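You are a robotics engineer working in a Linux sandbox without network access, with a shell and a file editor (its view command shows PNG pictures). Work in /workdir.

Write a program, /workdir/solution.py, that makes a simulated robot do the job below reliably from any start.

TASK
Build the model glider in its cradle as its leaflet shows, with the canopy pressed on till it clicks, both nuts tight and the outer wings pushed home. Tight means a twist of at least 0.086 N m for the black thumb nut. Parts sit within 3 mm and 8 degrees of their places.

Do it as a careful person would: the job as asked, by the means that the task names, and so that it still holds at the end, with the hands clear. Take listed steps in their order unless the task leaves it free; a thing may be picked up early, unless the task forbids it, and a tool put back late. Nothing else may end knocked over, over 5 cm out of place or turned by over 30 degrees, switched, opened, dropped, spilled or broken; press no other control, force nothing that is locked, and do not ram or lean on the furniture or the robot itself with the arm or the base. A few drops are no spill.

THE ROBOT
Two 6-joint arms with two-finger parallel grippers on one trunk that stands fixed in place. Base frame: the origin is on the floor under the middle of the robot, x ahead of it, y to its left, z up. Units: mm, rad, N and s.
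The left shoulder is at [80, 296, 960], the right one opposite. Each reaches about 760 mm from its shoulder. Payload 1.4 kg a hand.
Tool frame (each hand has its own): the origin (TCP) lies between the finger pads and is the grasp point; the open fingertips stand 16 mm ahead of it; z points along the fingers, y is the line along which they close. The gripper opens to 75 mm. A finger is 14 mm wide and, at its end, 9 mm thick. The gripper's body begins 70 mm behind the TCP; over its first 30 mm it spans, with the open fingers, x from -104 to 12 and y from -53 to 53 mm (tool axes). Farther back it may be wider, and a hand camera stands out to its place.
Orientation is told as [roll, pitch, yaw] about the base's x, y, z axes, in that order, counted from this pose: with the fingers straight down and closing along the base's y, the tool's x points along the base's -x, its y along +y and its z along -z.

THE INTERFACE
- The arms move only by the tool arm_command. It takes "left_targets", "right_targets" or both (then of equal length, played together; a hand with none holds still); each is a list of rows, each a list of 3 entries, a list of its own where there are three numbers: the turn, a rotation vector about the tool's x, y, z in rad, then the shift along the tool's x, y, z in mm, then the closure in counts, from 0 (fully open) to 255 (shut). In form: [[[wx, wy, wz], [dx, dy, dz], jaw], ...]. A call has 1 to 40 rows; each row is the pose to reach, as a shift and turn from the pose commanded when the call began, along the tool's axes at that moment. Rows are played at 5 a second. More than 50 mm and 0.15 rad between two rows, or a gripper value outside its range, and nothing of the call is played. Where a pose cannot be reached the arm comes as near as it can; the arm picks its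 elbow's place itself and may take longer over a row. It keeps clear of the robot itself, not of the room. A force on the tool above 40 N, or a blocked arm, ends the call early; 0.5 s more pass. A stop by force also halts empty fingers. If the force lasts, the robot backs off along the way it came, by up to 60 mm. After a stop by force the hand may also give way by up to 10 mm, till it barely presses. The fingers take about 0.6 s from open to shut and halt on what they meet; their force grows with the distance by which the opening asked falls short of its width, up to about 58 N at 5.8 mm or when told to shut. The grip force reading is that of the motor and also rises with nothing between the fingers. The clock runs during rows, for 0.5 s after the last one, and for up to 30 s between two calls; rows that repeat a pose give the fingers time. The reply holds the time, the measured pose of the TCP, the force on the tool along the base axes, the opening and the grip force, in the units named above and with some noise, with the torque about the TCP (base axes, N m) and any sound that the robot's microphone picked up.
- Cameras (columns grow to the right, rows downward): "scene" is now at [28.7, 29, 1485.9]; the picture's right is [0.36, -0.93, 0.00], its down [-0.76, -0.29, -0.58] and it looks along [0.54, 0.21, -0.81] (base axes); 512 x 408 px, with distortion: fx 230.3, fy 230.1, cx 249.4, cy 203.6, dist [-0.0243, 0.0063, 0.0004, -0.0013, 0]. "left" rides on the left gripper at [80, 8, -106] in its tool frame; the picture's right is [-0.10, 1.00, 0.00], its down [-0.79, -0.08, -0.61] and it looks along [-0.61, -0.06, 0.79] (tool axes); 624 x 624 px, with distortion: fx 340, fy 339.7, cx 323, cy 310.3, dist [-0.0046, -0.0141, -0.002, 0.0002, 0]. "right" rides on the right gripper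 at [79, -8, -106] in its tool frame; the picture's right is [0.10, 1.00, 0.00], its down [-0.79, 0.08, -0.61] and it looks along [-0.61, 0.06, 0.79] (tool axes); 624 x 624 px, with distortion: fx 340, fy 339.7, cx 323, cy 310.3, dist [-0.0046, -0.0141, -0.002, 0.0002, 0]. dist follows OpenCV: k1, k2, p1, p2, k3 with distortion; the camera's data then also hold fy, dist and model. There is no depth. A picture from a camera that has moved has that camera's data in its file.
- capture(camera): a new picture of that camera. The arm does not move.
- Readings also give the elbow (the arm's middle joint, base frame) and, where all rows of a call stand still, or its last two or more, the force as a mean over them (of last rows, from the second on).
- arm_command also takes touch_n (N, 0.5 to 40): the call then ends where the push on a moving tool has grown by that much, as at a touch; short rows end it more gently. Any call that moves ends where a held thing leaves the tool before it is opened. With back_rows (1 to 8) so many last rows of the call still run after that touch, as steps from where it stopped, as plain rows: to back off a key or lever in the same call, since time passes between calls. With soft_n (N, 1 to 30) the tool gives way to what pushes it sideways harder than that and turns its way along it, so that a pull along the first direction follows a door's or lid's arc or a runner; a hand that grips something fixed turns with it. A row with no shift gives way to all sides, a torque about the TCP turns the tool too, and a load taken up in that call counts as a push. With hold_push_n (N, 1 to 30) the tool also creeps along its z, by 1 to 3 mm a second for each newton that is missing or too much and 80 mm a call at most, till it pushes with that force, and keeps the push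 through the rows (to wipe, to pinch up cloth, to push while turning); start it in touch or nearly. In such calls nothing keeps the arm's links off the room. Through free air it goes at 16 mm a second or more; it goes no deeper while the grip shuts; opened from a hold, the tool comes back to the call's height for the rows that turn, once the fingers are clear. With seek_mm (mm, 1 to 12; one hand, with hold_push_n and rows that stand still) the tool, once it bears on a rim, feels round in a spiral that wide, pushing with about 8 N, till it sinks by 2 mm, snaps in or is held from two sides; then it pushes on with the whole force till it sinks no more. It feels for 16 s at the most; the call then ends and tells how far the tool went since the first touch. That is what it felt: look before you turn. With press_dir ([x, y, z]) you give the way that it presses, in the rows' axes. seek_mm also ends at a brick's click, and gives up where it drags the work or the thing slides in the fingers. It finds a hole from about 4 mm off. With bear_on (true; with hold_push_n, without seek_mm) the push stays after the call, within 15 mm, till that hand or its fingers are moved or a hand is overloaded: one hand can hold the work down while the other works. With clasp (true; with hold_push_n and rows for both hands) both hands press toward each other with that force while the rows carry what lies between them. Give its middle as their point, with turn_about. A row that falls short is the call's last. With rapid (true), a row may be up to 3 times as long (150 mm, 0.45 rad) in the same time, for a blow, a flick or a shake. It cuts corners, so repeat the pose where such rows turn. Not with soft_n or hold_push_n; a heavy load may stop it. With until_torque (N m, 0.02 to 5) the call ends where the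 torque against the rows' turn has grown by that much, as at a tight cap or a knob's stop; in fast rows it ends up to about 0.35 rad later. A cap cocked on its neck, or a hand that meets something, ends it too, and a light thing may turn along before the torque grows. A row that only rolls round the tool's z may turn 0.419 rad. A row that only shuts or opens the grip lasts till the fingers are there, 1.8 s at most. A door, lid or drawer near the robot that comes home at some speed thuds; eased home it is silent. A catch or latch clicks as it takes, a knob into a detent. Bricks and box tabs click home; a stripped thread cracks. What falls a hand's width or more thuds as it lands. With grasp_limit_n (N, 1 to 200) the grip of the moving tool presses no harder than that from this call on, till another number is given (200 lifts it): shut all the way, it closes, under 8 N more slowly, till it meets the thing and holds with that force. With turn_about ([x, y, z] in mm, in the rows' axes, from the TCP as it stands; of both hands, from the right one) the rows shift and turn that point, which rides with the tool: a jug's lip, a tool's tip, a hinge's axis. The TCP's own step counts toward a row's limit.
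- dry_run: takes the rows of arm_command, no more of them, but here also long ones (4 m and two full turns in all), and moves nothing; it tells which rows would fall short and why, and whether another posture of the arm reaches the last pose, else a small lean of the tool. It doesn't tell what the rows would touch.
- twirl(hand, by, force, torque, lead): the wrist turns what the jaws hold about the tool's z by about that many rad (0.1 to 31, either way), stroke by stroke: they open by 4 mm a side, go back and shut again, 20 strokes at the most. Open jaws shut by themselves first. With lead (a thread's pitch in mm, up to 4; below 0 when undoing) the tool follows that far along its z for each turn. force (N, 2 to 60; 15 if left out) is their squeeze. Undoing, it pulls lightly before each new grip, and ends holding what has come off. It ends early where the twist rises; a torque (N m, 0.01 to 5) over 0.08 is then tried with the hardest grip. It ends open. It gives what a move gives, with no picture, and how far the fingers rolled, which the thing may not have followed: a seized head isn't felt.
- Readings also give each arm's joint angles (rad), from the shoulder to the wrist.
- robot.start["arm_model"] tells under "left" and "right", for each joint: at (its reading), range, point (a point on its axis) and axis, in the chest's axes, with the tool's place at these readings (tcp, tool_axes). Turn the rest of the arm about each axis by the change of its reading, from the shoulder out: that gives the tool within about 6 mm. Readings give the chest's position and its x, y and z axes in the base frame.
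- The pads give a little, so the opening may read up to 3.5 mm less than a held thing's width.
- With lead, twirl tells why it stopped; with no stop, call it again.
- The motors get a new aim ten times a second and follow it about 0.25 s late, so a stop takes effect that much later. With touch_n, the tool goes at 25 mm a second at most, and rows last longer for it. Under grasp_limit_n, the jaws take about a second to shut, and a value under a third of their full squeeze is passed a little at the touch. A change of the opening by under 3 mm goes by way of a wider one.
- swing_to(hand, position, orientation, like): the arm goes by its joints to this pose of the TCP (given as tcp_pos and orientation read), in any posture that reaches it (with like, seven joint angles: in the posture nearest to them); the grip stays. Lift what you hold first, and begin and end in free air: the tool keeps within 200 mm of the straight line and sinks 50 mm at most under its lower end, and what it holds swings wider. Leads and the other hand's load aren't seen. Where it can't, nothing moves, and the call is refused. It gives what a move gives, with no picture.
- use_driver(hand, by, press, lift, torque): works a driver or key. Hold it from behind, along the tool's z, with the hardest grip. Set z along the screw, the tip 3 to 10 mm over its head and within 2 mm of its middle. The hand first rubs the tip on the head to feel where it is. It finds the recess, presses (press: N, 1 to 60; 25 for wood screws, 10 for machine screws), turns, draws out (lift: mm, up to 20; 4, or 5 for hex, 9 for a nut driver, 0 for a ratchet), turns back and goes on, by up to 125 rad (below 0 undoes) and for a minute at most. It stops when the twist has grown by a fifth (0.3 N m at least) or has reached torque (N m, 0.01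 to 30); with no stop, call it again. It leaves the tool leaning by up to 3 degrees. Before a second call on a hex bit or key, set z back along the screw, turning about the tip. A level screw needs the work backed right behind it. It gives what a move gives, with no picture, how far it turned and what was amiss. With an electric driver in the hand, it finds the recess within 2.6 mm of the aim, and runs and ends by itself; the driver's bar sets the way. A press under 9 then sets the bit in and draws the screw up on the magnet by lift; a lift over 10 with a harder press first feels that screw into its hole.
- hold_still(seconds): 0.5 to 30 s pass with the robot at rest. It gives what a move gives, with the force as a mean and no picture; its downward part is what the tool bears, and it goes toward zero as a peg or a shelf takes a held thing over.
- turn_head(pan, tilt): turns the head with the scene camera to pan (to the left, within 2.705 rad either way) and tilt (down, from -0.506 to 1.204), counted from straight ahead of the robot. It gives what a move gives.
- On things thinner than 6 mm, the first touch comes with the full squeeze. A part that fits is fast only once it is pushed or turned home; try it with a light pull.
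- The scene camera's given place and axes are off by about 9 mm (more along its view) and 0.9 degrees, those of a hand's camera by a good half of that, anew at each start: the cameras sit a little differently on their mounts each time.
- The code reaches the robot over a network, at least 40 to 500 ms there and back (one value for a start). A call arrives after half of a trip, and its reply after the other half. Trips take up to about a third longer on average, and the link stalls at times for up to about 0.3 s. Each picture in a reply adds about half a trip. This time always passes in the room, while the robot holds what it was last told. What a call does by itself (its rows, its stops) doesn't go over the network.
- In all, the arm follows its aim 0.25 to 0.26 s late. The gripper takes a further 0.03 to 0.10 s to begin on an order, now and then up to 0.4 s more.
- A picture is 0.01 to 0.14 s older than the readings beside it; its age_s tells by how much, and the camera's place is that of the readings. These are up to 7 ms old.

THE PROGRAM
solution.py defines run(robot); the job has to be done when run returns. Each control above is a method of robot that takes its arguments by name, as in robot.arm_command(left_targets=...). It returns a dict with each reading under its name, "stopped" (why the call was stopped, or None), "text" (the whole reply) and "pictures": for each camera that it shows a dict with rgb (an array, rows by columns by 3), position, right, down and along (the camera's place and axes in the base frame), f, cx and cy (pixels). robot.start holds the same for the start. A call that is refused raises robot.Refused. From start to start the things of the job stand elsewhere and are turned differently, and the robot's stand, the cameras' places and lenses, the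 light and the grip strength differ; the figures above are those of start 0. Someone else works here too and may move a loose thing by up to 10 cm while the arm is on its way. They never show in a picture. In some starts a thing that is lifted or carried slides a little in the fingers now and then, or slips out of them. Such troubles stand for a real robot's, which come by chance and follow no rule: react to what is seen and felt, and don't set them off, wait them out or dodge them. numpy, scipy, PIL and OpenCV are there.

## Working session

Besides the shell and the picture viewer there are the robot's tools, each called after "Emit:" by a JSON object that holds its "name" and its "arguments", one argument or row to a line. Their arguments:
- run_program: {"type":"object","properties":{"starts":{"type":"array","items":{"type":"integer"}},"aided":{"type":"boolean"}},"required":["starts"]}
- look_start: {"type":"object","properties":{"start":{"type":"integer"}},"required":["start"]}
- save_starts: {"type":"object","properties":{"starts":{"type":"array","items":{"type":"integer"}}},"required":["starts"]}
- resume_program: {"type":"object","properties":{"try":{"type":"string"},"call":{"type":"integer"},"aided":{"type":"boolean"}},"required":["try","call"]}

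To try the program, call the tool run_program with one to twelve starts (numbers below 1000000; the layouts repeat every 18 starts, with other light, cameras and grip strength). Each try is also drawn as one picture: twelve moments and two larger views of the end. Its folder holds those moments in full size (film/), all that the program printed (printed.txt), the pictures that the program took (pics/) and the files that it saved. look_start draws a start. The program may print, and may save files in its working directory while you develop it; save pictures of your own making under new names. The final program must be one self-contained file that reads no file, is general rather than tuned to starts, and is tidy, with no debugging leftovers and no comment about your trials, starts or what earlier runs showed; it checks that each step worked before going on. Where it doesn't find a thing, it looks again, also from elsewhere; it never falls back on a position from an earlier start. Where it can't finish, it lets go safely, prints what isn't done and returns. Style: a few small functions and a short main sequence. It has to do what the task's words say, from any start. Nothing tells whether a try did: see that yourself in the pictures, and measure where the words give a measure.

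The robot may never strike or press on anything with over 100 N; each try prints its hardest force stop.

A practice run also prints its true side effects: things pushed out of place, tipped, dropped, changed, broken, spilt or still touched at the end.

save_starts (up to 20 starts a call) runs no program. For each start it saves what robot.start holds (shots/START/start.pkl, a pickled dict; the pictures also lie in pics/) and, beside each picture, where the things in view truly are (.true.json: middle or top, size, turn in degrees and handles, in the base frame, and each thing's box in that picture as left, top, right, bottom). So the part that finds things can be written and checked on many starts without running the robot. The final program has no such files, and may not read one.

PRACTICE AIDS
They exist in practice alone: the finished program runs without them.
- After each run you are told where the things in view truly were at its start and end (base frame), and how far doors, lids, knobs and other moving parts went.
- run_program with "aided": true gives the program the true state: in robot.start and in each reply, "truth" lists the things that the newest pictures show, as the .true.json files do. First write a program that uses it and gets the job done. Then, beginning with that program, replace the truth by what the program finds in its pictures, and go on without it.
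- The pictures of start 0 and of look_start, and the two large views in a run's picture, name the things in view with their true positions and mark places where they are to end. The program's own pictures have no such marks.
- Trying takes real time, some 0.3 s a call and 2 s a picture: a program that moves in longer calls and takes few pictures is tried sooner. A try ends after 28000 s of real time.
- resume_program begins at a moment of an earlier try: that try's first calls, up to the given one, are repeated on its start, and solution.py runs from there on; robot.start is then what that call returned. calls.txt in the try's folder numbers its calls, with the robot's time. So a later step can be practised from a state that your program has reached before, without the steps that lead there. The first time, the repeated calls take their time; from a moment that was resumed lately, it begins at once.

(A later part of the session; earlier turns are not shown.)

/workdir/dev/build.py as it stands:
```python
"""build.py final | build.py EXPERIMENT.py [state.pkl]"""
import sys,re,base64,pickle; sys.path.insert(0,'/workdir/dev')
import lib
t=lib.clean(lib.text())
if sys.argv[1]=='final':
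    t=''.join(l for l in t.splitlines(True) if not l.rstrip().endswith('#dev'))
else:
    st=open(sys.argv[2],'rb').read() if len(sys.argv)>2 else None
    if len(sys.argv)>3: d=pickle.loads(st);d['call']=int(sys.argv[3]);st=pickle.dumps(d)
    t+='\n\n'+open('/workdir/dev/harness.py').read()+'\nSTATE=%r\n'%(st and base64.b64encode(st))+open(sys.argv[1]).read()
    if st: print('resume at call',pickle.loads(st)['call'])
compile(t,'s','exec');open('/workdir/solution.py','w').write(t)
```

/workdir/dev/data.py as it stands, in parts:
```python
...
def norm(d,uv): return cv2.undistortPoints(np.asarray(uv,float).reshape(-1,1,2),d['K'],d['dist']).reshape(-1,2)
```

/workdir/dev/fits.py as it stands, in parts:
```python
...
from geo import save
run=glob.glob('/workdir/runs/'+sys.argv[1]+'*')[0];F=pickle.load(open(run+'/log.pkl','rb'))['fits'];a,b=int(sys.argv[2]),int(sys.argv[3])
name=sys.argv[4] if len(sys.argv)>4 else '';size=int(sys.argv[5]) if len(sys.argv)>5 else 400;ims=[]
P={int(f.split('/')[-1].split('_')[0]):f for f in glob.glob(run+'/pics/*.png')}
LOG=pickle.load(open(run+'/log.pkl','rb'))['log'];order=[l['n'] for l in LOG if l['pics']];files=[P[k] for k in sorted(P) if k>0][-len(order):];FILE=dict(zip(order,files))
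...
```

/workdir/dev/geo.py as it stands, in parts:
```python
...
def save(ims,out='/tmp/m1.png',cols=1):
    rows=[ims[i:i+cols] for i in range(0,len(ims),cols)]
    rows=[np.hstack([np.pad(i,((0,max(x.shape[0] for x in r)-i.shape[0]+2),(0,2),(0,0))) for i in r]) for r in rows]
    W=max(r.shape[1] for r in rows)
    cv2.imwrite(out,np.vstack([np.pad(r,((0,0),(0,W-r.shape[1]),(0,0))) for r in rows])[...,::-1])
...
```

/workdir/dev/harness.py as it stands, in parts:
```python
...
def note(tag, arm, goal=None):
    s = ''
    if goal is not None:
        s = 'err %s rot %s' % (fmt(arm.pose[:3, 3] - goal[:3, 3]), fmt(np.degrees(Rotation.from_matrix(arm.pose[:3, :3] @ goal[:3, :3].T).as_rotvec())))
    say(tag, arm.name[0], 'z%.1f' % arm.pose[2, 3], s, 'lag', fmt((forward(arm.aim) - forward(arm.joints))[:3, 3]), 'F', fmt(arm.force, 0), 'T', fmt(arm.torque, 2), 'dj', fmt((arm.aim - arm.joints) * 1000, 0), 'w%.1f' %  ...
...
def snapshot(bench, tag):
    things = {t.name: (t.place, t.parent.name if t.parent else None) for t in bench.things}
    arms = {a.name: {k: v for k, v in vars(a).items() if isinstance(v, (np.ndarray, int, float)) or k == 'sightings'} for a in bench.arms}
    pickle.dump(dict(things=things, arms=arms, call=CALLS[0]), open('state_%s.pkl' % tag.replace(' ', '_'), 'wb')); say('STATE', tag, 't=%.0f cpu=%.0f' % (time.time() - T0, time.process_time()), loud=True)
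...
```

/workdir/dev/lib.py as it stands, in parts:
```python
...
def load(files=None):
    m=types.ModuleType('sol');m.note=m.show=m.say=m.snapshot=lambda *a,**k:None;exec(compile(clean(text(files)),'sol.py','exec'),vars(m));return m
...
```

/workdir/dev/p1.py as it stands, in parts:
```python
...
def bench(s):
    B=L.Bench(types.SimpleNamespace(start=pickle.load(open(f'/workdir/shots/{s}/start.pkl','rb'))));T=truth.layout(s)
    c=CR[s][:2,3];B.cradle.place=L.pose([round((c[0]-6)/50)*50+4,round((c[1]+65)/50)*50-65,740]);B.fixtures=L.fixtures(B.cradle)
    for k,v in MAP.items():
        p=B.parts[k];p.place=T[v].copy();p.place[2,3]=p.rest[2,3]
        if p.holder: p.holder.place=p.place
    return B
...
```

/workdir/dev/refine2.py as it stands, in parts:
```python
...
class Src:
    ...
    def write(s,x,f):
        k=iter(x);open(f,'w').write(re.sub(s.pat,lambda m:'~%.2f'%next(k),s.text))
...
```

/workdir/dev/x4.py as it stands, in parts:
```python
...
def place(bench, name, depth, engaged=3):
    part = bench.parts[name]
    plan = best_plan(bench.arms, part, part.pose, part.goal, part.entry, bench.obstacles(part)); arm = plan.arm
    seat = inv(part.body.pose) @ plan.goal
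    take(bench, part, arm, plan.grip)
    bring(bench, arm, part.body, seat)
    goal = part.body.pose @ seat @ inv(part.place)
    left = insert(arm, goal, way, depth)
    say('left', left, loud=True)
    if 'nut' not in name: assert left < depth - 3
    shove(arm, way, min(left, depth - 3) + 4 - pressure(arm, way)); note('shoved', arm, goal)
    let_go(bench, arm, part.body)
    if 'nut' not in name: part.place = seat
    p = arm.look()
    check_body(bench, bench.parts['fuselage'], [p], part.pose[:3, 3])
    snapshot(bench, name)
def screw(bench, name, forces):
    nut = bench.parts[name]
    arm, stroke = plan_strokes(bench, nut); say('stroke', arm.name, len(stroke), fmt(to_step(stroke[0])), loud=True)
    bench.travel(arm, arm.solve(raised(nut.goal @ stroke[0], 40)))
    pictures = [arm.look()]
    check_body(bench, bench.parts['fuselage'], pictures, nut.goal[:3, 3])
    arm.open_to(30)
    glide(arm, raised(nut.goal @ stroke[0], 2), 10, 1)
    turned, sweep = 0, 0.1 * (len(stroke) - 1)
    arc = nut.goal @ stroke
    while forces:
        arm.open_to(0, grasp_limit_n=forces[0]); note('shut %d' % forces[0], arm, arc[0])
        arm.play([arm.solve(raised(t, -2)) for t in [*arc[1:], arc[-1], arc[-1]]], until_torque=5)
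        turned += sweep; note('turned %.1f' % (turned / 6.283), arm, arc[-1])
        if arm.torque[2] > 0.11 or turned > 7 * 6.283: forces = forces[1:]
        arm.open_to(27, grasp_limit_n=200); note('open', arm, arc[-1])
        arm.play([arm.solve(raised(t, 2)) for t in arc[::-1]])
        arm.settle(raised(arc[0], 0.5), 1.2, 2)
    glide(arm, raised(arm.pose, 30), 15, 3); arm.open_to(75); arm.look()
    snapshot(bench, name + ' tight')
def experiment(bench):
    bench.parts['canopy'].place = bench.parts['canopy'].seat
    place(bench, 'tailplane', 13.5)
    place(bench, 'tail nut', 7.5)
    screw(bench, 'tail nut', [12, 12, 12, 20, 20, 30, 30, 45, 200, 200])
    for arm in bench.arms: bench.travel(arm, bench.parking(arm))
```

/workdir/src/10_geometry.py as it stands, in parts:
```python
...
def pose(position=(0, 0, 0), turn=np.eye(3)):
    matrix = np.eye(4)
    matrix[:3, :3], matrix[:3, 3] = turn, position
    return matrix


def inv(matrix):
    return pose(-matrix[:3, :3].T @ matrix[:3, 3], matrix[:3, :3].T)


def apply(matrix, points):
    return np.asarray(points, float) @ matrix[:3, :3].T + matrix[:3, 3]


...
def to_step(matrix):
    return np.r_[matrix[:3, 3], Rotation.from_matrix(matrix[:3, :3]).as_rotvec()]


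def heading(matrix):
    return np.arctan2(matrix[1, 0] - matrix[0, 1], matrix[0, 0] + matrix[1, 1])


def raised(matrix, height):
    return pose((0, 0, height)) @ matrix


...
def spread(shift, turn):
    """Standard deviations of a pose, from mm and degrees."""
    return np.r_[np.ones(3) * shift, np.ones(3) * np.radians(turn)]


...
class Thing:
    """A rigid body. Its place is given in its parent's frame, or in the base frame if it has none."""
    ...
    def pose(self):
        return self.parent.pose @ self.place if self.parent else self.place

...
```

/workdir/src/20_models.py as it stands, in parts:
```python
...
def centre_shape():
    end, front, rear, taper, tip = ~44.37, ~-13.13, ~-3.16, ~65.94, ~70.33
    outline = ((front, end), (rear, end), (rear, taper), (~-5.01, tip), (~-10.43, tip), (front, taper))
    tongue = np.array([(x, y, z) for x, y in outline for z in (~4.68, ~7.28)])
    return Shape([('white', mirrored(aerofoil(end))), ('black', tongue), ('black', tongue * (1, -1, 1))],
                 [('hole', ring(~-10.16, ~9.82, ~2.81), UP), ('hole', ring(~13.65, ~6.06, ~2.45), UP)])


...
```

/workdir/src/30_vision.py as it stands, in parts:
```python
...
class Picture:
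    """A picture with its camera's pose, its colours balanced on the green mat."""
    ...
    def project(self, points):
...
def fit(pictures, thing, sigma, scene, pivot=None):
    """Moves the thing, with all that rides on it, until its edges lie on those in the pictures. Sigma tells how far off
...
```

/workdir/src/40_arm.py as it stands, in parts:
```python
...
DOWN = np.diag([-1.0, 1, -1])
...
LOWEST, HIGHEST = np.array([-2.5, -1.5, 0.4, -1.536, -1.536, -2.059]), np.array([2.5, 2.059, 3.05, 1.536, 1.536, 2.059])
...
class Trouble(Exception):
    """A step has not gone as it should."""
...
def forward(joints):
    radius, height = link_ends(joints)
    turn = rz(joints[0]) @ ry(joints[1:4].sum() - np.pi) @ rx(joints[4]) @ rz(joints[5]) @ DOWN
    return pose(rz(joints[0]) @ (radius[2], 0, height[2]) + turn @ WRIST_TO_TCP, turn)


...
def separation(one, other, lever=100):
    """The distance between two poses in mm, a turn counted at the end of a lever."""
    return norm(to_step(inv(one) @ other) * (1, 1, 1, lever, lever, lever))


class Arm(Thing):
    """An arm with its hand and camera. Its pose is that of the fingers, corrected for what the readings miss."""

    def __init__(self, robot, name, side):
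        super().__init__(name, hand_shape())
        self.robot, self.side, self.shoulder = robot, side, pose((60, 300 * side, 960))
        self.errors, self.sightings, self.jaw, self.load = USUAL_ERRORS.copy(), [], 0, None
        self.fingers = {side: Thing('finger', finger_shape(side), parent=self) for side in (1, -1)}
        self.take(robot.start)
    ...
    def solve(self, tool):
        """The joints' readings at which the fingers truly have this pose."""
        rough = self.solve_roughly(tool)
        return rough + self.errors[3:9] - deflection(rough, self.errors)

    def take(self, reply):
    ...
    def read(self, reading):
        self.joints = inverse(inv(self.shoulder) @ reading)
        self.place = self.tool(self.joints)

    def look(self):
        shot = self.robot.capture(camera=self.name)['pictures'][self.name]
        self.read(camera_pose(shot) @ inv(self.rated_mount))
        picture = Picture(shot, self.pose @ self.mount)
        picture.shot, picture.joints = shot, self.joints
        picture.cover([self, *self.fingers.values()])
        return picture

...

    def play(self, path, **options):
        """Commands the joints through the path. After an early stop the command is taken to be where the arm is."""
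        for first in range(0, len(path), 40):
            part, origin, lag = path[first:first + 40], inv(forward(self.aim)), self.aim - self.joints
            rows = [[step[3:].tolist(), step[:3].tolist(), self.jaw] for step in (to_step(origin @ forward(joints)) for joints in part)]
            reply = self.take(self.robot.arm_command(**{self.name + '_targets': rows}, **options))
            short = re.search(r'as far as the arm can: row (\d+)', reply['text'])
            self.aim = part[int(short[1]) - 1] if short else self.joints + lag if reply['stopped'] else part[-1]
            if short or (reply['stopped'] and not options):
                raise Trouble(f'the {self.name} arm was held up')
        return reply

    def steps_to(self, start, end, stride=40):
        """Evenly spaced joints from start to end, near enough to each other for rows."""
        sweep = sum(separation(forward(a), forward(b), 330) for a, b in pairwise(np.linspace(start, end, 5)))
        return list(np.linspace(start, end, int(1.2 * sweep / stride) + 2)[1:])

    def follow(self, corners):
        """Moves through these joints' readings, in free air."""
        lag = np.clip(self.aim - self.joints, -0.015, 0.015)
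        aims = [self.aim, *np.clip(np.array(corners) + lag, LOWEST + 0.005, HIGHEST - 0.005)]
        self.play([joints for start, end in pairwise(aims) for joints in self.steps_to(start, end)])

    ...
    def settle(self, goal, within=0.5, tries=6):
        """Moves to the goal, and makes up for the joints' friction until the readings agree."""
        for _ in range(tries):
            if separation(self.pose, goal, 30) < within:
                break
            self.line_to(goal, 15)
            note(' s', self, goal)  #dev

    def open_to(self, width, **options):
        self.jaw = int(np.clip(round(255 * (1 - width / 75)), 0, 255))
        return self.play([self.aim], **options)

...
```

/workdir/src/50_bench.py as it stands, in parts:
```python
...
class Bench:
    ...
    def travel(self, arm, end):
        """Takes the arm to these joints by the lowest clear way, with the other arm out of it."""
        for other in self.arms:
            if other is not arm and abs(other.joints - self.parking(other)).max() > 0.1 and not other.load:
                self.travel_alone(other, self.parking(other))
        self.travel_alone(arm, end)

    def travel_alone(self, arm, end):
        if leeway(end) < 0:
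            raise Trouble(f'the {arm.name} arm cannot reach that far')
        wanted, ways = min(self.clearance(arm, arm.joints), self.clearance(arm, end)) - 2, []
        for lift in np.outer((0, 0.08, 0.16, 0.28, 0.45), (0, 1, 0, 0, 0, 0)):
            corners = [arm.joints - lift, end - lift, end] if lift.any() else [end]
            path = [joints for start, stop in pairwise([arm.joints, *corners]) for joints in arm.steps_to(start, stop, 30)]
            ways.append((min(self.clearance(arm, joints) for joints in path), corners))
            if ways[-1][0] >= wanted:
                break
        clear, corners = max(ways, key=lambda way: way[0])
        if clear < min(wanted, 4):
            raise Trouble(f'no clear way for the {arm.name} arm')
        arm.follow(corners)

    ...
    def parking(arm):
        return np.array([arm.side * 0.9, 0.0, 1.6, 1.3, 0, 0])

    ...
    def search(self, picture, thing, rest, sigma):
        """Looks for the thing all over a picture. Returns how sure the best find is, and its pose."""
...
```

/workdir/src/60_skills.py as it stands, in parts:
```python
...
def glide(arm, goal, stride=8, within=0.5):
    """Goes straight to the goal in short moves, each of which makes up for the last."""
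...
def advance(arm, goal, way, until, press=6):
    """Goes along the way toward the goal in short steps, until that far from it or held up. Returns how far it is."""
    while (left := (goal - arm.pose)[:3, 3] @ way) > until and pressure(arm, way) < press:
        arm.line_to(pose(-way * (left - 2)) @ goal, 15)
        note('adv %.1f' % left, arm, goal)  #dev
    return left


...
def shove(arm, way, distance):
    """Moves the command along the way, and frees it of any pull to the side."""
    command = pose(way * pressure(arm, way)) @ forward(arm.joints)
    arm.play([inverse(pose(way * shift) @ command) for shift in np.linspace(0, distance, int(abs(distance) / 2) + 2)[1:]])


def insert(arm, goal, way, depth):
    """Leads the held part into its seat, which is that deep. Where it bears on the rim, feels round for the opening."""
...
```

```bash
cd /workdir
python3 - <<'E'
s=open('src/40_arm.py').read()
old=s[s.index("    def play(self"):s.index("    def steps_to")]
new='''    def play(self, path, stride=40, **options):
        """Commands the joints through the path, and keeps track of where the command ends."""
        path = [joints for start, end in pairwise([self.aim, *path]) for joints in steps_between(start, end, stride)]
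        for first in range(0, len(path), 40):
            part, origin = path[first:first + 40], inv(forward(self.aim))
            rows = [[step[3:].tolist(), step[:3].tolist(), self.jaw] for step in (to_step(origin @ forward(joints)) for joints in part)]
            reply = self.take(self.robot.arm_command(**{self.name + '_targets': rows}, rapid=stride > 45, **options))
            short = re.search(r'as far as the arm can: row (\\d+)', reply['text'])
            self.aim = part[int(short[1]) - 1] if short else self.joints if reply['stopped'] else part[-1]
            if short or (reply['stopped'] and 'until_torque' not in options):
                raise Trouble(f'the {self.name} arm was held up')
            if reply['stopped']:
                break
        return reply

'''
s=s.replace(old,new)
old=s[s.index("    def steps_to"):s.index("    def follow")]
s=s.replace(old,'')
s=s.replace('''class Arm(Thing):''','''def steps_between(start, end, stride):
    """Evenly spaced joints from start to end, near enough to each other for rows."""
    steps = (to_step(inv(forward(a)) @ forward(b)) for a, b in pairwise(np.linspace(start, end, 5)))
    sweep = 4 * max(max(norm(step[:3]), 333 * norm(step[3:])) for step in steps)
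    return list(np.linspace(start, end, int(sweep / stride) + 2)[1:])


class Arm(Thing):''')
s=s.replace('''        aims = [self.aim, *np.clip(np.array(corners) + lag, LOWEST + 0.005, HIGHEST - 0.005)]
        self.play([joints for start, end in pairwise(aims) for joints in self.steps_to(start, end)])''','''        self.play(np.clip(np.array(corners) + lag, LOWEST + 0.005, HIGHEST - 0.005))''')
open('src/40_arm.py','w').write(s)
s=open('src/50_bench.py').read()
s=s.replace("arm.steps_to(start, stop, 30)","steps_between(start, stop, 25)")
open('src/50_bench.py','w').write(s)
s=open('dev/x4.py').read()
s=s[:s.index("    while forces:")]+'''    while forces:
        force, limit = forces[0]
        arm.open_to(0, grasp_limit_n=force); note('shut %d' % force, arm, arc[0])
        before = heading(arm.pose[:3, :3] @ DOWN)
        rep = arm.play([arm.solve(raised(t, -2)) for t in [*arc[1:], arc[-1]]], 40 if turned < 31 else 17, until_torque=limit)
        turned += (before - heading(arm.pose[:3, :3] @ DOWN)) % 6.283; note('turned %.2f' % (turned / 6.283), arm, arc[-1])
        if rep['stopped'] or turned > 7 * 6.283: forces = forces[1:]
        arm.open_to(27, grasp_limit_n=200)
        at = np.argmin([separation(t, arm.pose) for t in arc])
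        arm.play([arm.solve(raised(t, 2)) for t in [*arc[at:0:-3], arc[0], arc[0]]], 110); note('back', arm, arc[0])
        arm.settle(raised(arc[0], 0.5), 1.5, 1)
    glide(arm, raised(arm.pose, 30), 15, 3); arm.open_to(75); arm.look()
    snapshot(bench, name + ' tight')
def experiment(bench):
    bench.parts['canopy'].place = bench.parts['canopy'].seat
    place(bench, 'wing centre', 17.6)
    place(bench, 'wing nut', 10)
    screw(bench, 'wing nut', [(35, 0.1), (35, 0.1), (35, 0.1), (35, 0.15), (200, 0.15), (200, 0.2), (200, 0.3), (200, 0.4), (200, 0.6)])
    for arm in bench.arms: bench.travel(arm, bench.parking(arm))
'''
s=s.replace("left = insert(arm, goal, way, depth)","left = insert(arm, goal, way, depth) if 'nut' not in name else advance(arm, goal, way, 3)").replace("    shove(arm, way, min","    if 'nut' not in name: shove(arm, way, min")
open('dev/x4.py','w').write(s)
E
python3 dev/build.py dev/x4.py runs/011_start14/state_canopy.pkl; cat dev/refine2.py
```

```text
resume at call 289
import sys,re; sys.path.insert(0,'/workdir/dev')
from geo import *
import lib, scipy.sparse as sp
L=lib.load(30)
class Src:
    def __init__(s,f='/workdir/src/20_models.py'):
        s.f=f;s.text=open(f).read();s.pat=r'~(-?[\d.]+)'
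        s.x=np.array([float(v) for v in re.findall(s.pat,s.text)]);k=iter(range(999))
        s.code=compile(re.sub(s.pat,lambda m:f'X[{next(k)}]',s.text),'m','exec')
    def env(s,x,light=False):
        e=dict(vars(L),X=x)
        if light: e['Shape']=lambda a,b=():np.vstack([i[1] for i in (*a,*b)])
        exec(s.code,e);return e
    def write(s,x,f):
        k=iter(x);open(f,'w').write(re.sub(s.pat,lambda m:'~%.2f'%next(k),s.text))
CALL=dict(cradle='cradle_shape()',fuselage='fuselage_shape()',centre='centre_shape()',tailplane='tailplane_shape()',red="wing_shape('red',-1)",green="wing_shape('green',1)",pod='pod_shape()',fin='fin_shape()',canopy='canopy_shape()',battery='battery_shape()',weight='weight_shape()',nut='nut_shape()',nut2='nut_shape()')
def at(x,y,z,a,off=(0,0,0)): return pose([x,y,z],rz(np.radians(a)))@pose(off)
TRUE=dict(cradle=at(354,-65,740,0),fuselage=at(434,-367,756,5,(-58.5,0,0)),centre=at(380,-193,758,-15),tailplane=at(464,-216,758,-15),red=at(257,-231,758,4,(0,85,0)),green=at(263,89,758,9,(0,-85,0)),
  pod=at(410,271,740,266,(-3.3,0,0)),fin=at(496,38,760,6,(-8.5,0,0)),canopy=at(359,57,740,74),battery=at(278,230,740,95),weight=at(412,-18,740,0),nut=at(357,161,740,0),nut2=at(546,84,740,0))
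FING={s:L.finger_shape(s) for s in (1,-1)};BODY=L.Shape([('black',L.box(-97,9,-50,50,-82,-62))])
def hand(d):
    M=d['fm'];T=d['cam']@inv(M)
    return [L.Thing('f',FING[s],T@pose([0,s*37.5,0])) for s in (1,-1)]+[L.Thing('b',BODY,T)]
def setup():
    D=survey()
    for h in SIDE:
        G=[d for d in D if d['hand']==h][::5];M=inv(G[0]['tool'])@G[0]['read'];P=[L.Picture(lib.shot(d),M) for d in G]
        root=L.Thing('r',FING[1],pose([0,37.5,0]));g=L.Thing('g',FING[-1],pose([0,-75,0]),root)
        L.fit(P,root,L.spread(5,.5),[root,g],M);L.fit(P,root,L.spread(1,.5),[root,g],M)
        for d in D:
            if d['hand']==h: d['fm']=inv(root.pose@pose([0,-37.5,0]))@M
    return D
if __name__=='__main__':
    D=setup();src=Src();x=src.x.copy();x0=x.copy()
    T=pickle.load(open('/workdir/dev/poses14.pkl','rb'));T['fuselage'][2,3]=756
    B=pickle.load(open('/workdir/dev/ba_008_start14.pkl','rb'));ci,pi,ob,n=B['obs'];ok=n<1.2;ok&=np.bincount(pi[ok],minlength=pi.max()+1)[pi]>=3;ci,pi,ob=ci[ok],np.unique(pi[ok],return_inverse=True)[1],ob[ok]
    PIC=[L.Picture(lib.shot(d),d['cam']) for d in D];names=list(CALL);N=len(D);nx=len(x);tot=6*N+6*len(names)+nx+1;dil=0
    def sk(v):
        K=np.zeros((len(v),3,3));K[:,0,1]=-v[:,2];K[:,0,2]=v[:,1];K[:,1,2]=-v[:,0];return K-K.transpose(0,2,1)
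    for it,(R_,ps) in enumerate(eval(sys.argv[1])):
        env=src.env(x);S={k:L.Thing(k,eval(v,env),T[k]) for k,v in CALL.items()}
        if R_==0:
            for c,d in enumerate(D):
                p=PIC[c];p.camera=d['cam'];p.eye=p.camera[:3,3]
                root=L.Thing('w',S['cradle'].shape,T['cradle']);sc=[root]+[L.Thing(k,S[k].shape,inv(T['cradle'])@T[k],root) for k in names[1:]]
                q=L.fit([p],root,L.spread(2,.5),sc+hand(d),d['cam']);new=T['cradle']@inv(root.pose)@d['cam'];e=L.to_step(inv(d['cam'])@new);p.maps={}
                if np.abs(e*[1,1,1,200,200,200]).max()>1.5: print(c,d['tag'],'%.2f'%q,e*[1,1,1,200,200,200])
                if q>.3: d['cam']=new
            continue
        dV={k:np.zeros(S[k].shape.corners.shape+(nx,)) for k in names}
        for i in range(nx):
            e=src.env(x+1e-3*np.eye(nx)[i],True)
            for k in names: dV[k][...,i]=(eval(CALL[k],e)-S[k].shape.corners)/1e-3
        H=np.zeros((tot,tot));g=np.zeros(tot);stat={k:[] for k in names}
        for c,d in enumerate(D):
            C=d['cam'];p=PIC[c];p.camera=C;p.eye=C[:3,3];scene=list(S.values())+hand(d)
            for b,k in enumerate(names):
                s=S[k].shape;A=T[k];mid=S[k].middle
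                if np.linalg.norm(mid-C[:3,3])>300+s.radius or (mid-C[:3,3])@C[:3,2]<0: continue
                P,uv,nn,G,ln,col,rim,idx=L.trace(p,S[k],scene);ok=(np.linalg.norm(P-p.eye,axis=1)<380)&(P[:,2]>(T[k][2,3]+.1 if k=='fin' else 0))
                if ok.sum()<8: continue
                P,uv,nn,G,ln,col,rim,idx=(v[ok] for v in (P,uv,nn,G,ln,col,rim,idx))
                gr,lk=L.edge_profile(p,uv,nn,col,R_);r,st=L.nearest_edges(gr,lk,R_);r=r-dil*rim
                w=st*np.minimum(ln/3,1)/(1+(r/(R_/4))**2)**2/max(1,R_/3)**2
                dP=dV[k][s.start[idx]]*(1-s.share[idx])[...,None]+dV[k][s.end[idx]]*s.share[idx][...,None]
                Jr=np.c_[-G,-np.cross(P-C[:3,3],G),G,np.cross(P-A[:3,3],G),np.einsum('ni,nij->nj',G@A[:3,:3],dP),rim]
                cl=np.r_[6*c+np.arange(6),6*N+6*b+np.arange(6),6*N+6*len(names)+np.arange(nx+1)]
                H[np.ix_(cl,cl)]+=Jr.T@(Jr*w[:,None]);g[cl]+=Jr.T@(w*r);stat[k]+=list(np.abs(r[st>.3]))
            p.maps={}
        C=np.array([d['cam'] for d in D]);ray=np.einsum('nij,nj->ni',C[ci,:3,:3],np.c_[ob,np.ones(len(ob))]);ray/=np.linalg.norm(ray,axis=1)[:,None];wt=np.ones(len(ob))
        for _ in range(2):
            A=(np.eye(3)-ray[:,:,None]*ray[:,None])*wt[:,None,None];V=np.zeros((pi.max()+1,3,3));b=np.zeros((pi.max()+1,3));np.add.at(V,pi,A);np.add.at(b,pi,np.einsum('nij,nj->ni',A,C[ci,:3,3]))
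            X=np.linalg.solve(V+1e-12*np.eye(3),b[...,None])[...,0];wt=1e4/((X[pi]-C[ci,:3,3])**2).sum(1)
        R=C[ci,:3,:3];v=X[pi]-C[ci,:3,3];c=np.einsum('nji,nj->ni',R,v);z=np.maximum(c[:,2],30);e=(ob-c[:,:2]/z[:,None])*340;w=(c[:,2]>50)/(1+(e**2).sum(1)/.5)**1.5*.3
        Jp=np.zeros((len(z),2,3));Jp[:,0,0]=Jp[:,1,1]=340/z;Jp[:,:,2]=-340*c[:,:2]/z[:,None]**2;sw=np.sqrt(w)[:,None,None]
        JX=Jp@R.transpose(0,2,1)*sw;JC=np.concatenate([-JX,JX@sk(v)],2);rows=np.arange(2*len(z)).reshape(-1,2,1)
        A=sp.csr_matrix((JC.ravel(),(np.broadcast_to(rows,JC.shape).ravel(),np.broadcast_to((ci*6)[:,None,None]+np.arange(6),JC.shape).ravel())),shape=(2*len(z),6*N))
        Bm=sp.csr_matrix((JX.ravel(),(np.broadcast_to(rows,JX.shape).ravel(),np.broadcast_to((pi*3)[:,None,None]+np.arange(3),JX.shape).ravel())),shape=(2*len(z),3*len(X)))
        r=(e*sw[:,0]).ravel();V=np.zeros((len(X),3,3));np.add.at(V,pi,JX.transpose(0,2,1)@JX);Vi=sp.bsr_matrix((np.linalg.inv(V+1e-9*np.eye(3)),np.arange(len(X)),np.arange(len(X)+1))).tocsr();W=A.T@Bm
        H[:6*N,:6*N]+=(A.T@A-W@Vi@W.T).toarray()+np.diag(np.tile([.02]*3+[500]*3,N));g[:6*N]+=A.T@r-W@(Vi@(Bm.T@r))
        for b,k in enumerate(names):
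            pw=1/np.array([.4,.4,.03,3e-4,3e-4,1e-4 if k=='cradle' else .006])**2
            if k=='cradle': pw[:2]=1e-3
            cl=6*N+6*b+np.arange(6);H[cl,cl]+=pw;g[cl]+=pw*np.r_[TRUE[k][:3,3]-T[k][:3,3],rotvec(TRUE[k][:3,:3]@T[k][:3,:3].T)]
        cl=np.arange(tot-nx-1,tot-1);pw=np.where(np.abs(x0)<1,1/.1**2,1.)/ps**2;H[cl,cl]+=pw+2;g[cl]+=pw*(x0-x)
        dx=np.linalg.solve(H,g)
        for c,d in enumerate(D): d['cam']=pose(d['cam'][:3,3]+dx[6*c:6*c+3],rotm(dx[6*c+3:6*c+6])@d['cam'][:3,:3])
        for b,k in enumerate(names): v=dx[6*N+6*b:];T[k]=pose(T[k][:3,3]+v[:3],rotm(v[3:6])@T[k][:3,:3])
        x=x+dx[-nx-1:-1];dil+=dx[-1]
        if it%3==2: print(it,R_,'dil %.2f feat %.2f'%(dil,np.median(np.abs(e))),' '.join(f'{k}:{np.median(v):.2f}' for k,v in stat.items()),flush=True)
    for k in names: print(k,T[k][:3,3]-TRUE[k][:3,3],np.degrees(rotvec(T[k][:3,:3]@TRUE[k][:3,:3].T)),end='; ')
    src.write(x,'/workdir/dev/models_fit2.py');pickle.dump(T,open('/workdir/dev/poses14.pkl','wb'));pickle.dump([d['cam'] for d in D],open('/workdir/dev/cams14.pkl','wb'))
```

Emit:
{"name": "resume_program", "arguments": {
  "try": "011_start14",
  "call": 289
}}

```text
start 14: the program ran to its end; ended at 902 s after 250 calls; force stops 0; side effects: none; picture: runs/017_start14/film.png
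truly, at the start (base frame, mm): white fuselage middle [434.0, -367.0, 783.0], turned -85.0 degrees; brass nose weight middle [412.0, -18.0, 752.0], turned 35.0 degrees; yellow flight battery middle [278.0, 230.0, 752.0], turned 5.0 degrees; white wing centre middle [380.0, -193.0, 763.0], turned -105.0 degrees; orange tailplane middle [464.0, -216.0, 761.0], turned -105.0 degrees; grey motor pod middle [410.0, 271.0, 769.0], turned 176.0 degrees; blue fin middle [496.0, 38.0, 782.0], turned -84.0 degrees; red outer wing middle [257.0, -231.0, 763.0], turned -86.0 degrees; green outer wing middle [263.0, 89.0, 763.0], turned -81.0 degrees; blue canopy middle [359.0, 57.0, 751.0], turned -16.0 degrees; black thumb nut middle [357.0, 161.0, 745.0], turned -165.0 degrees; black thumb nut middle [546.0, 84.0, 745.0], turned 158.0 degrees; red wing's holder middle [257.0, -219.0, 749.0], turned -86.0 degrees; tailplane holder middle [423.0, -205.0, 749.0], turned -105.0 degrees; wing jig middle [339.0, 530.0, 763.0], turned -90.0 degrees; fuselage holder middle [440.0, -367.0, 756.0], turned -85.0 degrees
truly, at the end (base frame, mm): white fuselage middle [418.0, -70.0, 797.0], turned -90.0 degrees; yellow flight battery middle [272.0, 230.0, 752.0], turned 4.0 degrees; white wing centre middle [389.0, -70.0, 821.0], turned -91.0 degrees; orange tailplane middle [464.0, -216.0, 761.0], turned -105.0 degrees; grey motor pod middle [410.0, 271.0, 769.0], turned 176.0 degrees; blue fin middle [496.0, 38.0, 782.0], turned -84.0 degrees; red outer wing middle [257.0, -231.0, 763.0], turned -86.0 degrees; green outer wing middle [263.0, 89.0, 763.0], turned -81.0 degrees; blue canopy middle [309.0, -70.0, 811.0], turned -91.0 degrees; black thumb nut middle [379.0, -70.0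, 831.0], turned 176.0 degrees; black thumb nut middle [546.0, 84.0, 745.0], turned 158.0 degrees; wing jig middle [339.0, 530.0, 763.0], turned -90.0 degrees; brass joiner tube middle [477.0, 530.0, 762.0], turned -90.0 degrees; spruce spar middle [500.0, 530.0, 761.0], turned -90.0 degrees; fuselage holder middle [440.0, -367.0, 756.0], turned -85.0 degrees; spruce spar middle [523.0, 530.0, 761.0], turned -90.0 degrees
338 left 12.614395868258384
346 STATE wing centre t=57 cpu=7
394 left 3.236224886090099
401 STATE wing nut t=120 cpu=12
401 stroke right 24 [0.6 -1.8 19.3 -2.5 1.8 0.2]
536 STATE wing nut tight t=428 cpu=22
```

```bash
cd /workdir; cat runs/017_start14/notes.txt | grep -v '  s [lr]' | grep -v glide | awk '$1>=388' | sed 's/rot \[[^]]*\] //; s/lag \[[^ ]* [^ ]* /lz[/' | cut -c1-210 | awk '{ if (($2=="shut"||$2=="back") && $1<485 && c++%7!=0) next; print}' | head -80
```

```text
388 adv 12.6 l z856.5 err [-0.1 0.8 9.7] lz[-1.0] F [-1 1 0] T [0.03 0.01 0.00] dj [-5 6 -8 6 3 2] w16.5
389 adv 9.7 l z854.1 err [-0.8 0.5 7.3] lz[-0.6] F [-2 2 -1] T [-0.03 -0.02 0.00] dj [-5 4 -4 -1 3 1] w16.5
390 adv 7.3 l z853.8 err [2.5 -1.4 7.0] lz[-2.4] F [1 -0 0] T [0.00 0.00 0.03] dj [-5 1 6 -1 -1 1] w16.5
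391 adv 7.0 l z849.9 err [0.1 -0.7 3.2] lz[-0.5] F [-0 0 1] T [-0.01 -0.04 0.00] dj [-5 -2 4 6 1 0] w16.3
392 adv 3.2 l z850.5 err [0.7 -0.2 3.7] lz[-3.2] F [2 -3 3] T [0.02 0.00 0.03] dj [-7 1 9 1 3 1] w16.3
393 adv 3.7 l z849.9 err [0.1 -1.1 3.1] lz[-4.6] F [1 -2 4] T [0.09 -0.01 -0.04] dj [-6 1 15 -3 4 1] w16.3
394 adv 3.1 l z850.0 err [0.5 -0.1 3.2] lz[-6.7] F [0 -2 4] T [0.11 0.03 0.03] dj [-6 9 9 4 4 1] w16.3
394 left 3.236224886090099
395 open l z850.3  lz[-7.0] F [0 0 0] T [0.01 -0.01 0.00] dj [-4 9 9 3 4 1] w27.1
398 settled l z866.6 err [-0.9 -0.3 0.3] lz[5.0] F [3 -3 0] T [-0.02 0.04 0.02] dj [-4 -4 -12 7 2 1] w27.1
401 FIT fuselage q0.64 at [370.7 -61.3 770.1] [-0.6 0.3 0.1] moved [-1.4 -0.4 0.3] [-0.3 -0.0 -0.4]
401 STATE wing nut t=120 cpu=12
401 stroke right 24 [0.6 -1.8 19.3 -2.5 1.8 0.2]
404 FIT fuselage q0.70 at [370.1 -61.0 769.8] [0.3 0.2 0.7] moved [-0.6 0.5 -0.3] [0.9 -0.0 0.6]
409 settled r z846.4 err [0.8 -0.3 -0.3] lz[-1.3] F [1 -0 1] T [0.00 0.01 0.00] dj [4 -2 9 -11 7 -1] w30.1
410 shut 35 r z845.7 err [0.1 0.4 1.0] lz[-0.6] F [0 0 1] T [0.03 0.05 -0.02] dj [2 -1 4 -5 8 -2] w16.5
411 turned 0.36 r z844.9 err [1.2 -0.3 0.2] lz[-2.2] F [-0 -0 2] T [-0.03 -0.09 0.02] dj [2 2 6 -4 -1 -15] w16.5
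416 turned 0.73 r z844.3 err [-0.0 0.4 -0.4] lz[-1.5] F [-1 0 2] T [0.00 -0.07 -0.02] dj [1 -3 11 -11 -6 -12] w16.3
421 turned 1.09 r z843.4 err [-0.1 0.8 -1.3] lz[-0.6] F [0 -0 0] T [0.04 -0.01 0.03] dj [-1 -3 8 -6 -3 -13] w16.3
426 turned 1.46 r z843.7 err [0.2 0.5 -1.0] lz[-0.9] F [1 0 2] T [0.01 0.05 0.00] dj [-1 -2 7 -5 -1 -11] w16.6
428 back r z845.3 err [1.8 -3.5 0.6] lz[1.4] F [1 1 -1] T [0.02 -0.04 -0.03] dj [4 -5 2 -2 13 6] w26.7
431 turned 1.82 r z844.1 err [1.3 0.3 -0.6] lz[-1.4] F [-0 -1 2] T [0.02 0.12 0.01] dj [-1 -3 12 -8 5 -7] w16.4
436 turned 2.19 r z844.4 err [0.9 0.4 -0.3] lz[-1.7] F [-0 0 2] T [0.04 0.07 0.00] dj [-3 -3 13 -11 7 -7] w16.8
441 turned 2.56 r z843.4 err [0.2 0.6 -1.3] lz[-0.6] F [-0 -0 1] T [0.00 0.00 0.01] dj [-2 -4 9 -7 2 -6] w16.7
445 shut 35 r z843.5 err [-0.3 0.4 -1.2] lz[2.3] F [2 1 0] T [0.01 0.00 0.04] dj [2 -7 1 3 11 1] w16.5
446 turned 2.92 r z842.9 err [0.5 0.4 -1.8] lz[-0.1] F [0 -1 1] T [0.02 -0.03 0.01] dj [-2 -6 11 -8 2 -10] w16.5
451 turned 3.29 r z844.2 err [-0.0 0.6 -0.5] lz[-1.4] F [0 -1 1] T [0.01 0.02 0.05] dj [-2 -3 11 -10 -1 -13] w16.8
456 turned 3.65 r z843.3 err [0.7 0.7 -1.4] lz[-0.5] F [-0 -0 1] T [0.02 0.03 0.03] dj [-1 -8 15 -11 0 -10] w16.2
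461 turned 4.02 r z842.7 err [0.3 1.0 -2.0] lz[0.1] F [1 0 -0] T [0.04 0.03 0.03] dj [-2 -7 11 -7 -1 -9] w16.8
463 back r z845.9 err [2.1 -2.5 1.2] lz[0.8] F [-1 -1 -0] T [0.03 -0.02 -0.02] dj [4 -8 9 -8 10 3] w26.8
466   >> arm_command stopped in row 13 (right hand): the torque grew by the amount asked; the commanded pose is now the measured one | stopped in row 13 (right hand): the torque grew by the amount asked; the co
466 turned 4.19 r z841.9 err [0.5 -2.8 -2.8] lz[0.0] F [-1 0 2] T [-0.04 -0.15 -0.09] dj [0 0 0 0 0 0] w16.7
471 turned 4.55 r z845.0 err [-0.3 0.7 0.3] lz[-2.2] F [-0 0 0] T [-0.02 0.07 0.07] dj [-1 2 6 -7 -5 -13] w16.1
476 turned 4.91 r z845.3 err [-0.1 0.6 0.5] lz[-2.5] F [1 0 2] T [-0.06 0.08 0.03] dj [-2 3 7 -7 -2 -14] w16.6
480 shut 35 r z846.4 err [0.9 0.6 1.7] lz[-2.5] F [1 2 -0] T [-0.04 0.05 -0.01] dj [6 7 -1 1 2 -8] w16.8
481 turned 5.28 r z845.8 err [1.0 -0.0 1.1] lz[-3.1] F [0 -1 1] T [-0.05 0.05 0.03] dj [1 7 2 -1 -0 -10] w16.7
485 shut 35 r z845.9 err [-0.0 1.3 1.2] lz[-1.6] F [1 0 1] T [-0.03 0.04 -0.01] dj [4 0 6 -3 3 -5] w16.2
487 turned 5.64 r z845.4 err [0.6 1.4 0.7] lz[-2.7] F [2 1 2] T [-0.04 0.12 0.00] dj [-4 0 11 -8 2 -14] w16.2
489 back r z847.6 err [3.5 -1.3 2.9] lz[-1.0] F [0 -0 -0] T [0.01 -0.01 -0.03] dj [6 -1 6 1 4 -2] w27.0
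491 shut 35 r z845.9 err [0.2 -0.1 1.2] lz[-1.7] F [3 2 -0] T [-0.06 0.01 -0.01] dj [7 1 6 -0 4 -8] w16.7
493 turned 6.01 r z845.0 err [0.8 0.6 0.3] lz[-2.3] F [1 0 2] T [-0.04 0.02 0.04] dj [-1 1 8 -5 -0 -13] w16.7
495 back r z848.3 err [2.0 -1.2 3.6] lz[-1.6] F [-2 -1 -0] T [0.03 -0.02 0.01] dj [3 -1 8 -8 5 -2] w26.8
497 shut 35 r z847.1 err [0.5 0.6 2.4] lz[-3.5] F [0 0 1] T [-0.01 0.07 0.00] dj [4 6 5 -3 4 -4] w16.2
498   >> arm_command stopped in row 10 (right hand): the torque grew by the amount asked; the commanded pose is now the measured one | stopped in row 10 (right hand): the torque grew by the amount asked; the co
498 turned 6.07 r z847.0 err [3.0 -2.9 2.3] lz[0.0] F [-0 -0 1] T [0.00 -0.01 -0.05] dj [0 0 0 0 0 0] w16.4
500 back r z845.1 err [1.1 -1.3 0.4] lz[1.6] F [0 -0 0] T [-0.01 -0.01 0.00] dj [5 -4 0 1 -2 -8] w27.3
502 shut 35 r z845.3 err [0.3 -0.1 0.6] lz[1.5] F [2 0 -0] T [-0.03 -0.03 0.01] dj [6 -5 2 -0 -2 -11] w16.6
503   >> arm_command stopped in row 3 (right hand): the torque grew by the amount asked; the commanded pose is now the measured one | stopped in row 3 (right hand): the torque grew by the amount asked; the comm
503 turned 6.08 r z845.1 err [3.0 -3.4 0.4] lz[0.0] F [0 0 0] T [0.00 -0.03 -0.06] dj [0 0 0 0 0 0] w16.6
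505 back r z845.1 err [0.5 -1.2 0.4] lz[1.6] F [-1 -0 -1] T [0.00 0.00 -0.01] dj [3 -3 -2 1 -1 -8] w26.6
506 shut 35 r z845.5 err [0.4 -0.5 0.8] lz[1.2] F [0 -0 0] T [-0.01 -0.03 0.01] dj [0 -4 2 -2 2 -10] w16.8
507   >> arm_command stopped in row 4 (right hand): the torque grew by the amount asked; the commanded pose is now the measured one | stopped in row 4 (right hand): the torque grew by the amount asked; the comm
507 turned 6.10 r z845.5 err [2.6 -3.3 0.8] lz[0.0] F [-0 0 0] T [-0.03 -0.05 0.03] dj [0 0 0 0 0 0] w16.8
509 back r z846.0 err [0.6 -1.0 1.3] lz[0.7] F [0 -0 0] T [0.00 -0.04 -0.04] dj [1 -2 0 1 4 5] w27.6
510 shut 200 r z846.0 err [0.3 -0.7 1.3] lz[0.7] F [-0 -0 -1] T [-0.01 -0.01 0.01] dj [0 -2 0 1 4 4] w16.0
511   >> arm_command stopped in row 3 (right hand): the torque grew by the amount asked; the commanded pose is now the measured one | stopped in row 3 (right hand): the torque grew by the amount asked; the comm
511 turned 6.10 r z846.1 err [2.7 -4.1 1.4] lz[0.0] F [-0 0 -0] T [0.04 -0.03 -0.08] dj [0 0 0 0 0 0] w16.0
513 back r z846.2 err [1.0 -0.4 1.5] lz[0.5] F [-0 1 0] T [0.03 0.00 0.00] dj [-1 1 -4 8 7 -1] w27.0
514 shut 200 r z846.1 err [0.6 -0.7 1.4] lz[0.6] F [1 -0 1] T [0.00 -0.04 0.01] dj [0 1 -4 5 5 -4] w16.0
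515   >> arm_command stopped in row 3 (right hand): the torque grew by the amount asked; the commanded pose is now the measured one | stopped in row 3 (right hand): the torque grew by the amount asked; the comm
515 turned 6.11 r z846.0 err [3.2 -3.7 1.3] lz[0.0] F [-0 0 0] T [-0.05 -0.01 -0.03] dj [0 0 0 0 0 0] w16.0
517 back r z846.2 err [0.7 -0.7 1.5] lz[0.5] F [1 0 -0] T [0.00 -0.01 -0.06] dj [0 -1 -0 1 5 -5] w26.9
518 shut 200 r z846.3 err [0.5 -0.5 1.6] lz[0.4] F [0 0 1] T [0.02 -0.01 -0.02] dj [0 -0 -1 1 3 -6] w16.1
519   >> arm_command stopped in row 6 (right hand): the torque grew by the amount asked; the commanded pose is now the measured one | stopped in row 6 (right hand): the torque grew by the amount asked; the comm
519 turned 6.15 r z846.4 err [2.5 -3.1 1.7] lz[0.0] F [0 1 0] T [-0.07 0.01 -0.07] dj [0 0 0 0 0 0] w15.9
521 back r z845.5 err [1.3 -0.0 0.8] lz[1.2] F [-1 0 -0] T [0.00 -0.03 0.00] dj [-0 -2 -3 11 7 8] w27.3
522 shut 200 r z845.7 err [0.6 -0.0 1.0] lz[1.0] F [0 0 -0] T [0.02 -0.09 -0.08] dj [-0 -1 -3 8 4 6] w16.4
523   >> arm_command stopped in row 10 (right hand): the torque grew by the amount asked; the commanded pose is now the measured one | stopped in row 10 (right hand): the torque grew by the amount asked; the co
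523 turned 6.21 r z845.5 err [2.7 -1.9 0.8] lz[0.0] F [-0 -0 0] T [0.05 -0.10 -0.06] dj [0 0 0 0 0 0] w15.9
525 back r z845.3 err [0.5 -0.1 0.6] lz[1.4] F [0 -0 0] T [-0.02 0.02 -0.03] dj [1 -6 3 0 1 1] w27.0
526 shut 200 r z845.5 err [0.2 -0.4 0.8] lz[1.3] F [-0 -1 -0] T [0.04 -0.01 -0.01] dj [0 -5 3 -1 2 0] w16.5
528   >> arm_command stopped in row 7 (right hand): the held thing left the tool; the commanded pose is now the measured one | stopped in row 7 (right hand): the held thing left the tool; the commanded pose is 
528 turned 6.58 r z846.3 err [16.0 0.2 1.6] lz[0.0] F [1 0 0] T [0.03 0.01 -0.04] dj [0 0 0 0 0 0] w0.1
530 back r z845.9 err [-2.0 0.2 1.2] lz[0.9] F [-1 -1 0] T [0.04 0.00 0.04] dj [-1 -1 -2 -2 -6 2] w27.0
534 settled r z875.5 err [-0.9 -0.2 -0.7] lz[4.5] F [-2 -2 -1] T [0.06 -0.01 -0.02] dj [3 -10 -2 -5 -10 -1] w27.0
536 STATE wing nut tight t=428 cpu=22
```

```bash
cd /workdir
cat dev/geo.py | head -60; ls runs/014_start14/pics runs/017_start14/pics | grep png | tr '\n' ' '
```

```text
import sys; sys.path.insert(0,'/workdir/dev')
from data import *
np.set_printoptions(precision=2,suppress=True,linewidth=170)
def survey(name='/workdir/dev/cams14.pkl'):
    D=[d for d in load('008_start14') if d['hand']!='scene']
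    C=pickle.load(open(name,'rb'))
    for d,c in zip(D,C): d['read']=d['cam'];d['cam']=c
    return D
def ortho(d,O,u,v,ur,vr,s=5,grid=10,label=''):
    """rectify onto plane O+a*u+b*v ; a to the right, b upward"""
    A,B=np.meshgrid(np.arange(ur[0],ur[1],1/s),np.arange(vr[1],vr[0],-1/s))
    uv=project(d,np.array(O)+A[...,None]*np.array(u)+B[...,None]*np.array(v)).astype('f4')
    im=cv2.remap(img(d),uv[...,0],uv[...,1],cv2.INTER_CUBIC)
    if grid:
      for a in range(int(np.ceil(ur[0]/grid))*grid,int(ur[1]),grid):
        x=int(round((a-ur[0])*s))
        for b in range(int(np.ceil(vr[0]/grid))*grid,int(vr[1]),grid):
            cv2.drawMarker(im,(x,int(round((vr[1]-b)*s))),(255,0,255),cv2.MARKER_CROSS,4)
        if (a//grid)%2==0: cv2.putText(im,str(a),(x-10,im.shape[0]-4),0,0.38,(0,255,255))
      for b in range(int(np.ceil(vr[0]/grid))*grid,int(vr[1]),grid): cv2.putText(im,str(b),(0,int((vr[1]-b)*s)+4),0,0.38,(0,255,255))
    cv2.putText(im,label,(30,12),0,0.45,(255,255,0))
    return im
def best(D,P,dirn,n=1,tags=None):
    sc=[]
    for k,d in enumerate(D):
        uv=project(d,np.array(P,float));r=np.array(P)-d['cam'][:3,3];L=np.linalg.norm(r)
        if r@d['cam'][:3,2]>0 and 30<uv[0]<594 and 20<uv[1]<285: sc.append((-(-r@np.array(dirn)/L)**5*abs(r@np.array(dirn)/L)/L,k))
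    return [k for s,k in sorted(sc,key=lambda t:t[0])[:n]]
def save(ims,out='/tmp/m1.png',cols=1):
    rows=[ims[i:i+cols] for i in range(0,len(ims),cols)]
    rows=[np.hstack([np.pad(i,((0,max(x.shape[0] for x in r)-i.shape[0]+2),(0,2),(0,0))) for i in r]) for r in rows]
    W=max(r.shape[1] for r in rows)
    cv2.imwrite(out,np.vstack([np.pad(r,((0,0),(0,W-r.shape[1]),(0,0))) for r in rows])[...,::-1])
def tri(D,obs):
    H=np.zeros((3,3));g=np.zeros(3)
    for k,uv in obs:
        d=D[k];r=d['cam'][:3,:3]@np.r_[norm(d,uv)[0],1];r/=np.linalg.norm(r);A=np.eye(3)-np.outer(r,r);H+=A;g+=A@d['cam'][:3,3]
    return np.linalg.solve(H,g)
447_left.png 459_left.png 476_left.png 478_left.png 484_left.png 493_left.png 506_left.png 514_left.png 329_right.png 332_right.png 338_right.png 355_right.png 357_right.png 364_right.png 388_right.png 392_left.png 397_left.png 414_left.png 416_left.png 421_left.png 445_left.png 448_right.png 588_right.png 
```

```bash
cd /workdir; cat > dev/logs.py <<'E'
"""pictures and fits of dev runs"""
import sys,pickle,glob,cv2,numpy as np
sys.path.insert(0,'/workdir/dev')
import lib
from geo import save
def fits(run):
    run=glob.glob('/workdir/runs/'+run+'*')[0];D=pickle.load(open(run+'/log.pkl','rb'))
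    P={int(f.split('/')[-1].split('_')[0]):f for f in glob.glob(run+'/pics/*.png')}
    shots=[l for l in D['log'] if l['pics']];files=[P[k] for k in sorted(P) if k>0][-len(shots):]
    S={l['n']:(f,list(l['pics'].values())[0]) for l,f in zip(shots,files)}
    for f in D['fits']: f['file'],f['shot']=S[f['call']]
    return D['fits']
def picture(L,f):
    p=L.Picture(dict(f['shot'],rgb=cv2.imread(f['file'])[...,::-1].copy()),f['camera']);p.free=np.unpackbits(f['free'])[:p.free.size].reshape(p.free.shape).copy();return p
def ortho(p,T,O,u,v,ur,vr,s=6,grid=10,label=''):
    A,B=np.meshgrid(np.arange(ur[0],ur[1],1/s),np.arange(vr[1],vr[0],-1/s))
    X=np.array(O)+A[...,None]*np.array(u)+B[...,None]*np.array(v)
    im=cv2.remap(p.rgb.astype('u1'),p.project(X@T[:3,:3].T+T[:3,3]).astype('f4'),None,cv2.INTER_CUBIC)
    for a in range(int(np.ceil(ur[0]/grid))*grid,int(ur[1]),grid):
        x=int(round((a-ur[0])*s));cv2.putText(im,str(a),(x-10,im.shape[0]-4),0,0.38,(0,255,255))
        for b in range(int(np.ceil(vr[0]/grid))*grid,int(vr[1]),grid): cv2.drawMarker(im,(x,int(round((vr[1]-b)*s))),(255,0,255),cv2.MARKER_CROSS,4)
    for b in range(int(np.ceil(vr[0]/grid))*grid,int(vr[1]),grid): cv2.putText(im,str(b),(0,int((vr[1]-b)*s)+4),0,0.38,(0,255,255))
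    cv2.putText(im,label,(30,12),0,0.45,(255,255,0));return im
E
cat > /tmp/v1.py <<'E'
import sys; sys.path.insert(0,'/workdir/dev')
from logs import *
L=lib.load(45);ims=[]
for run in('015','017'):
    for f in fits(run):
        if f['name']=='fuselage' and 'wing centre' in f['scene'] and f['scene']['wing centre'][2,3]<820 and f['scene']['wing centre'][2,3]>810:
            p=picture(L,f);t=L.Thing('c',L.centre_shape(),f['scene']['wing centre']);q=L.fit([p],t,L.spread(1,.3),[t])
            e=L.apply(L.inv(t.pose),p.eye)
            if abs(e[0]+8)>50: ims.append(ortho(p,t.pose,(-8,0,0),(0,-1,0),(0,0,1),(-80,80),(-8,24),9,10,'%s %d %.2f %s'%(run,f['at'],q,e.round())))
save(ims[:4])
E
python3 /tmp/v1.py
```

```text
(no output)
```

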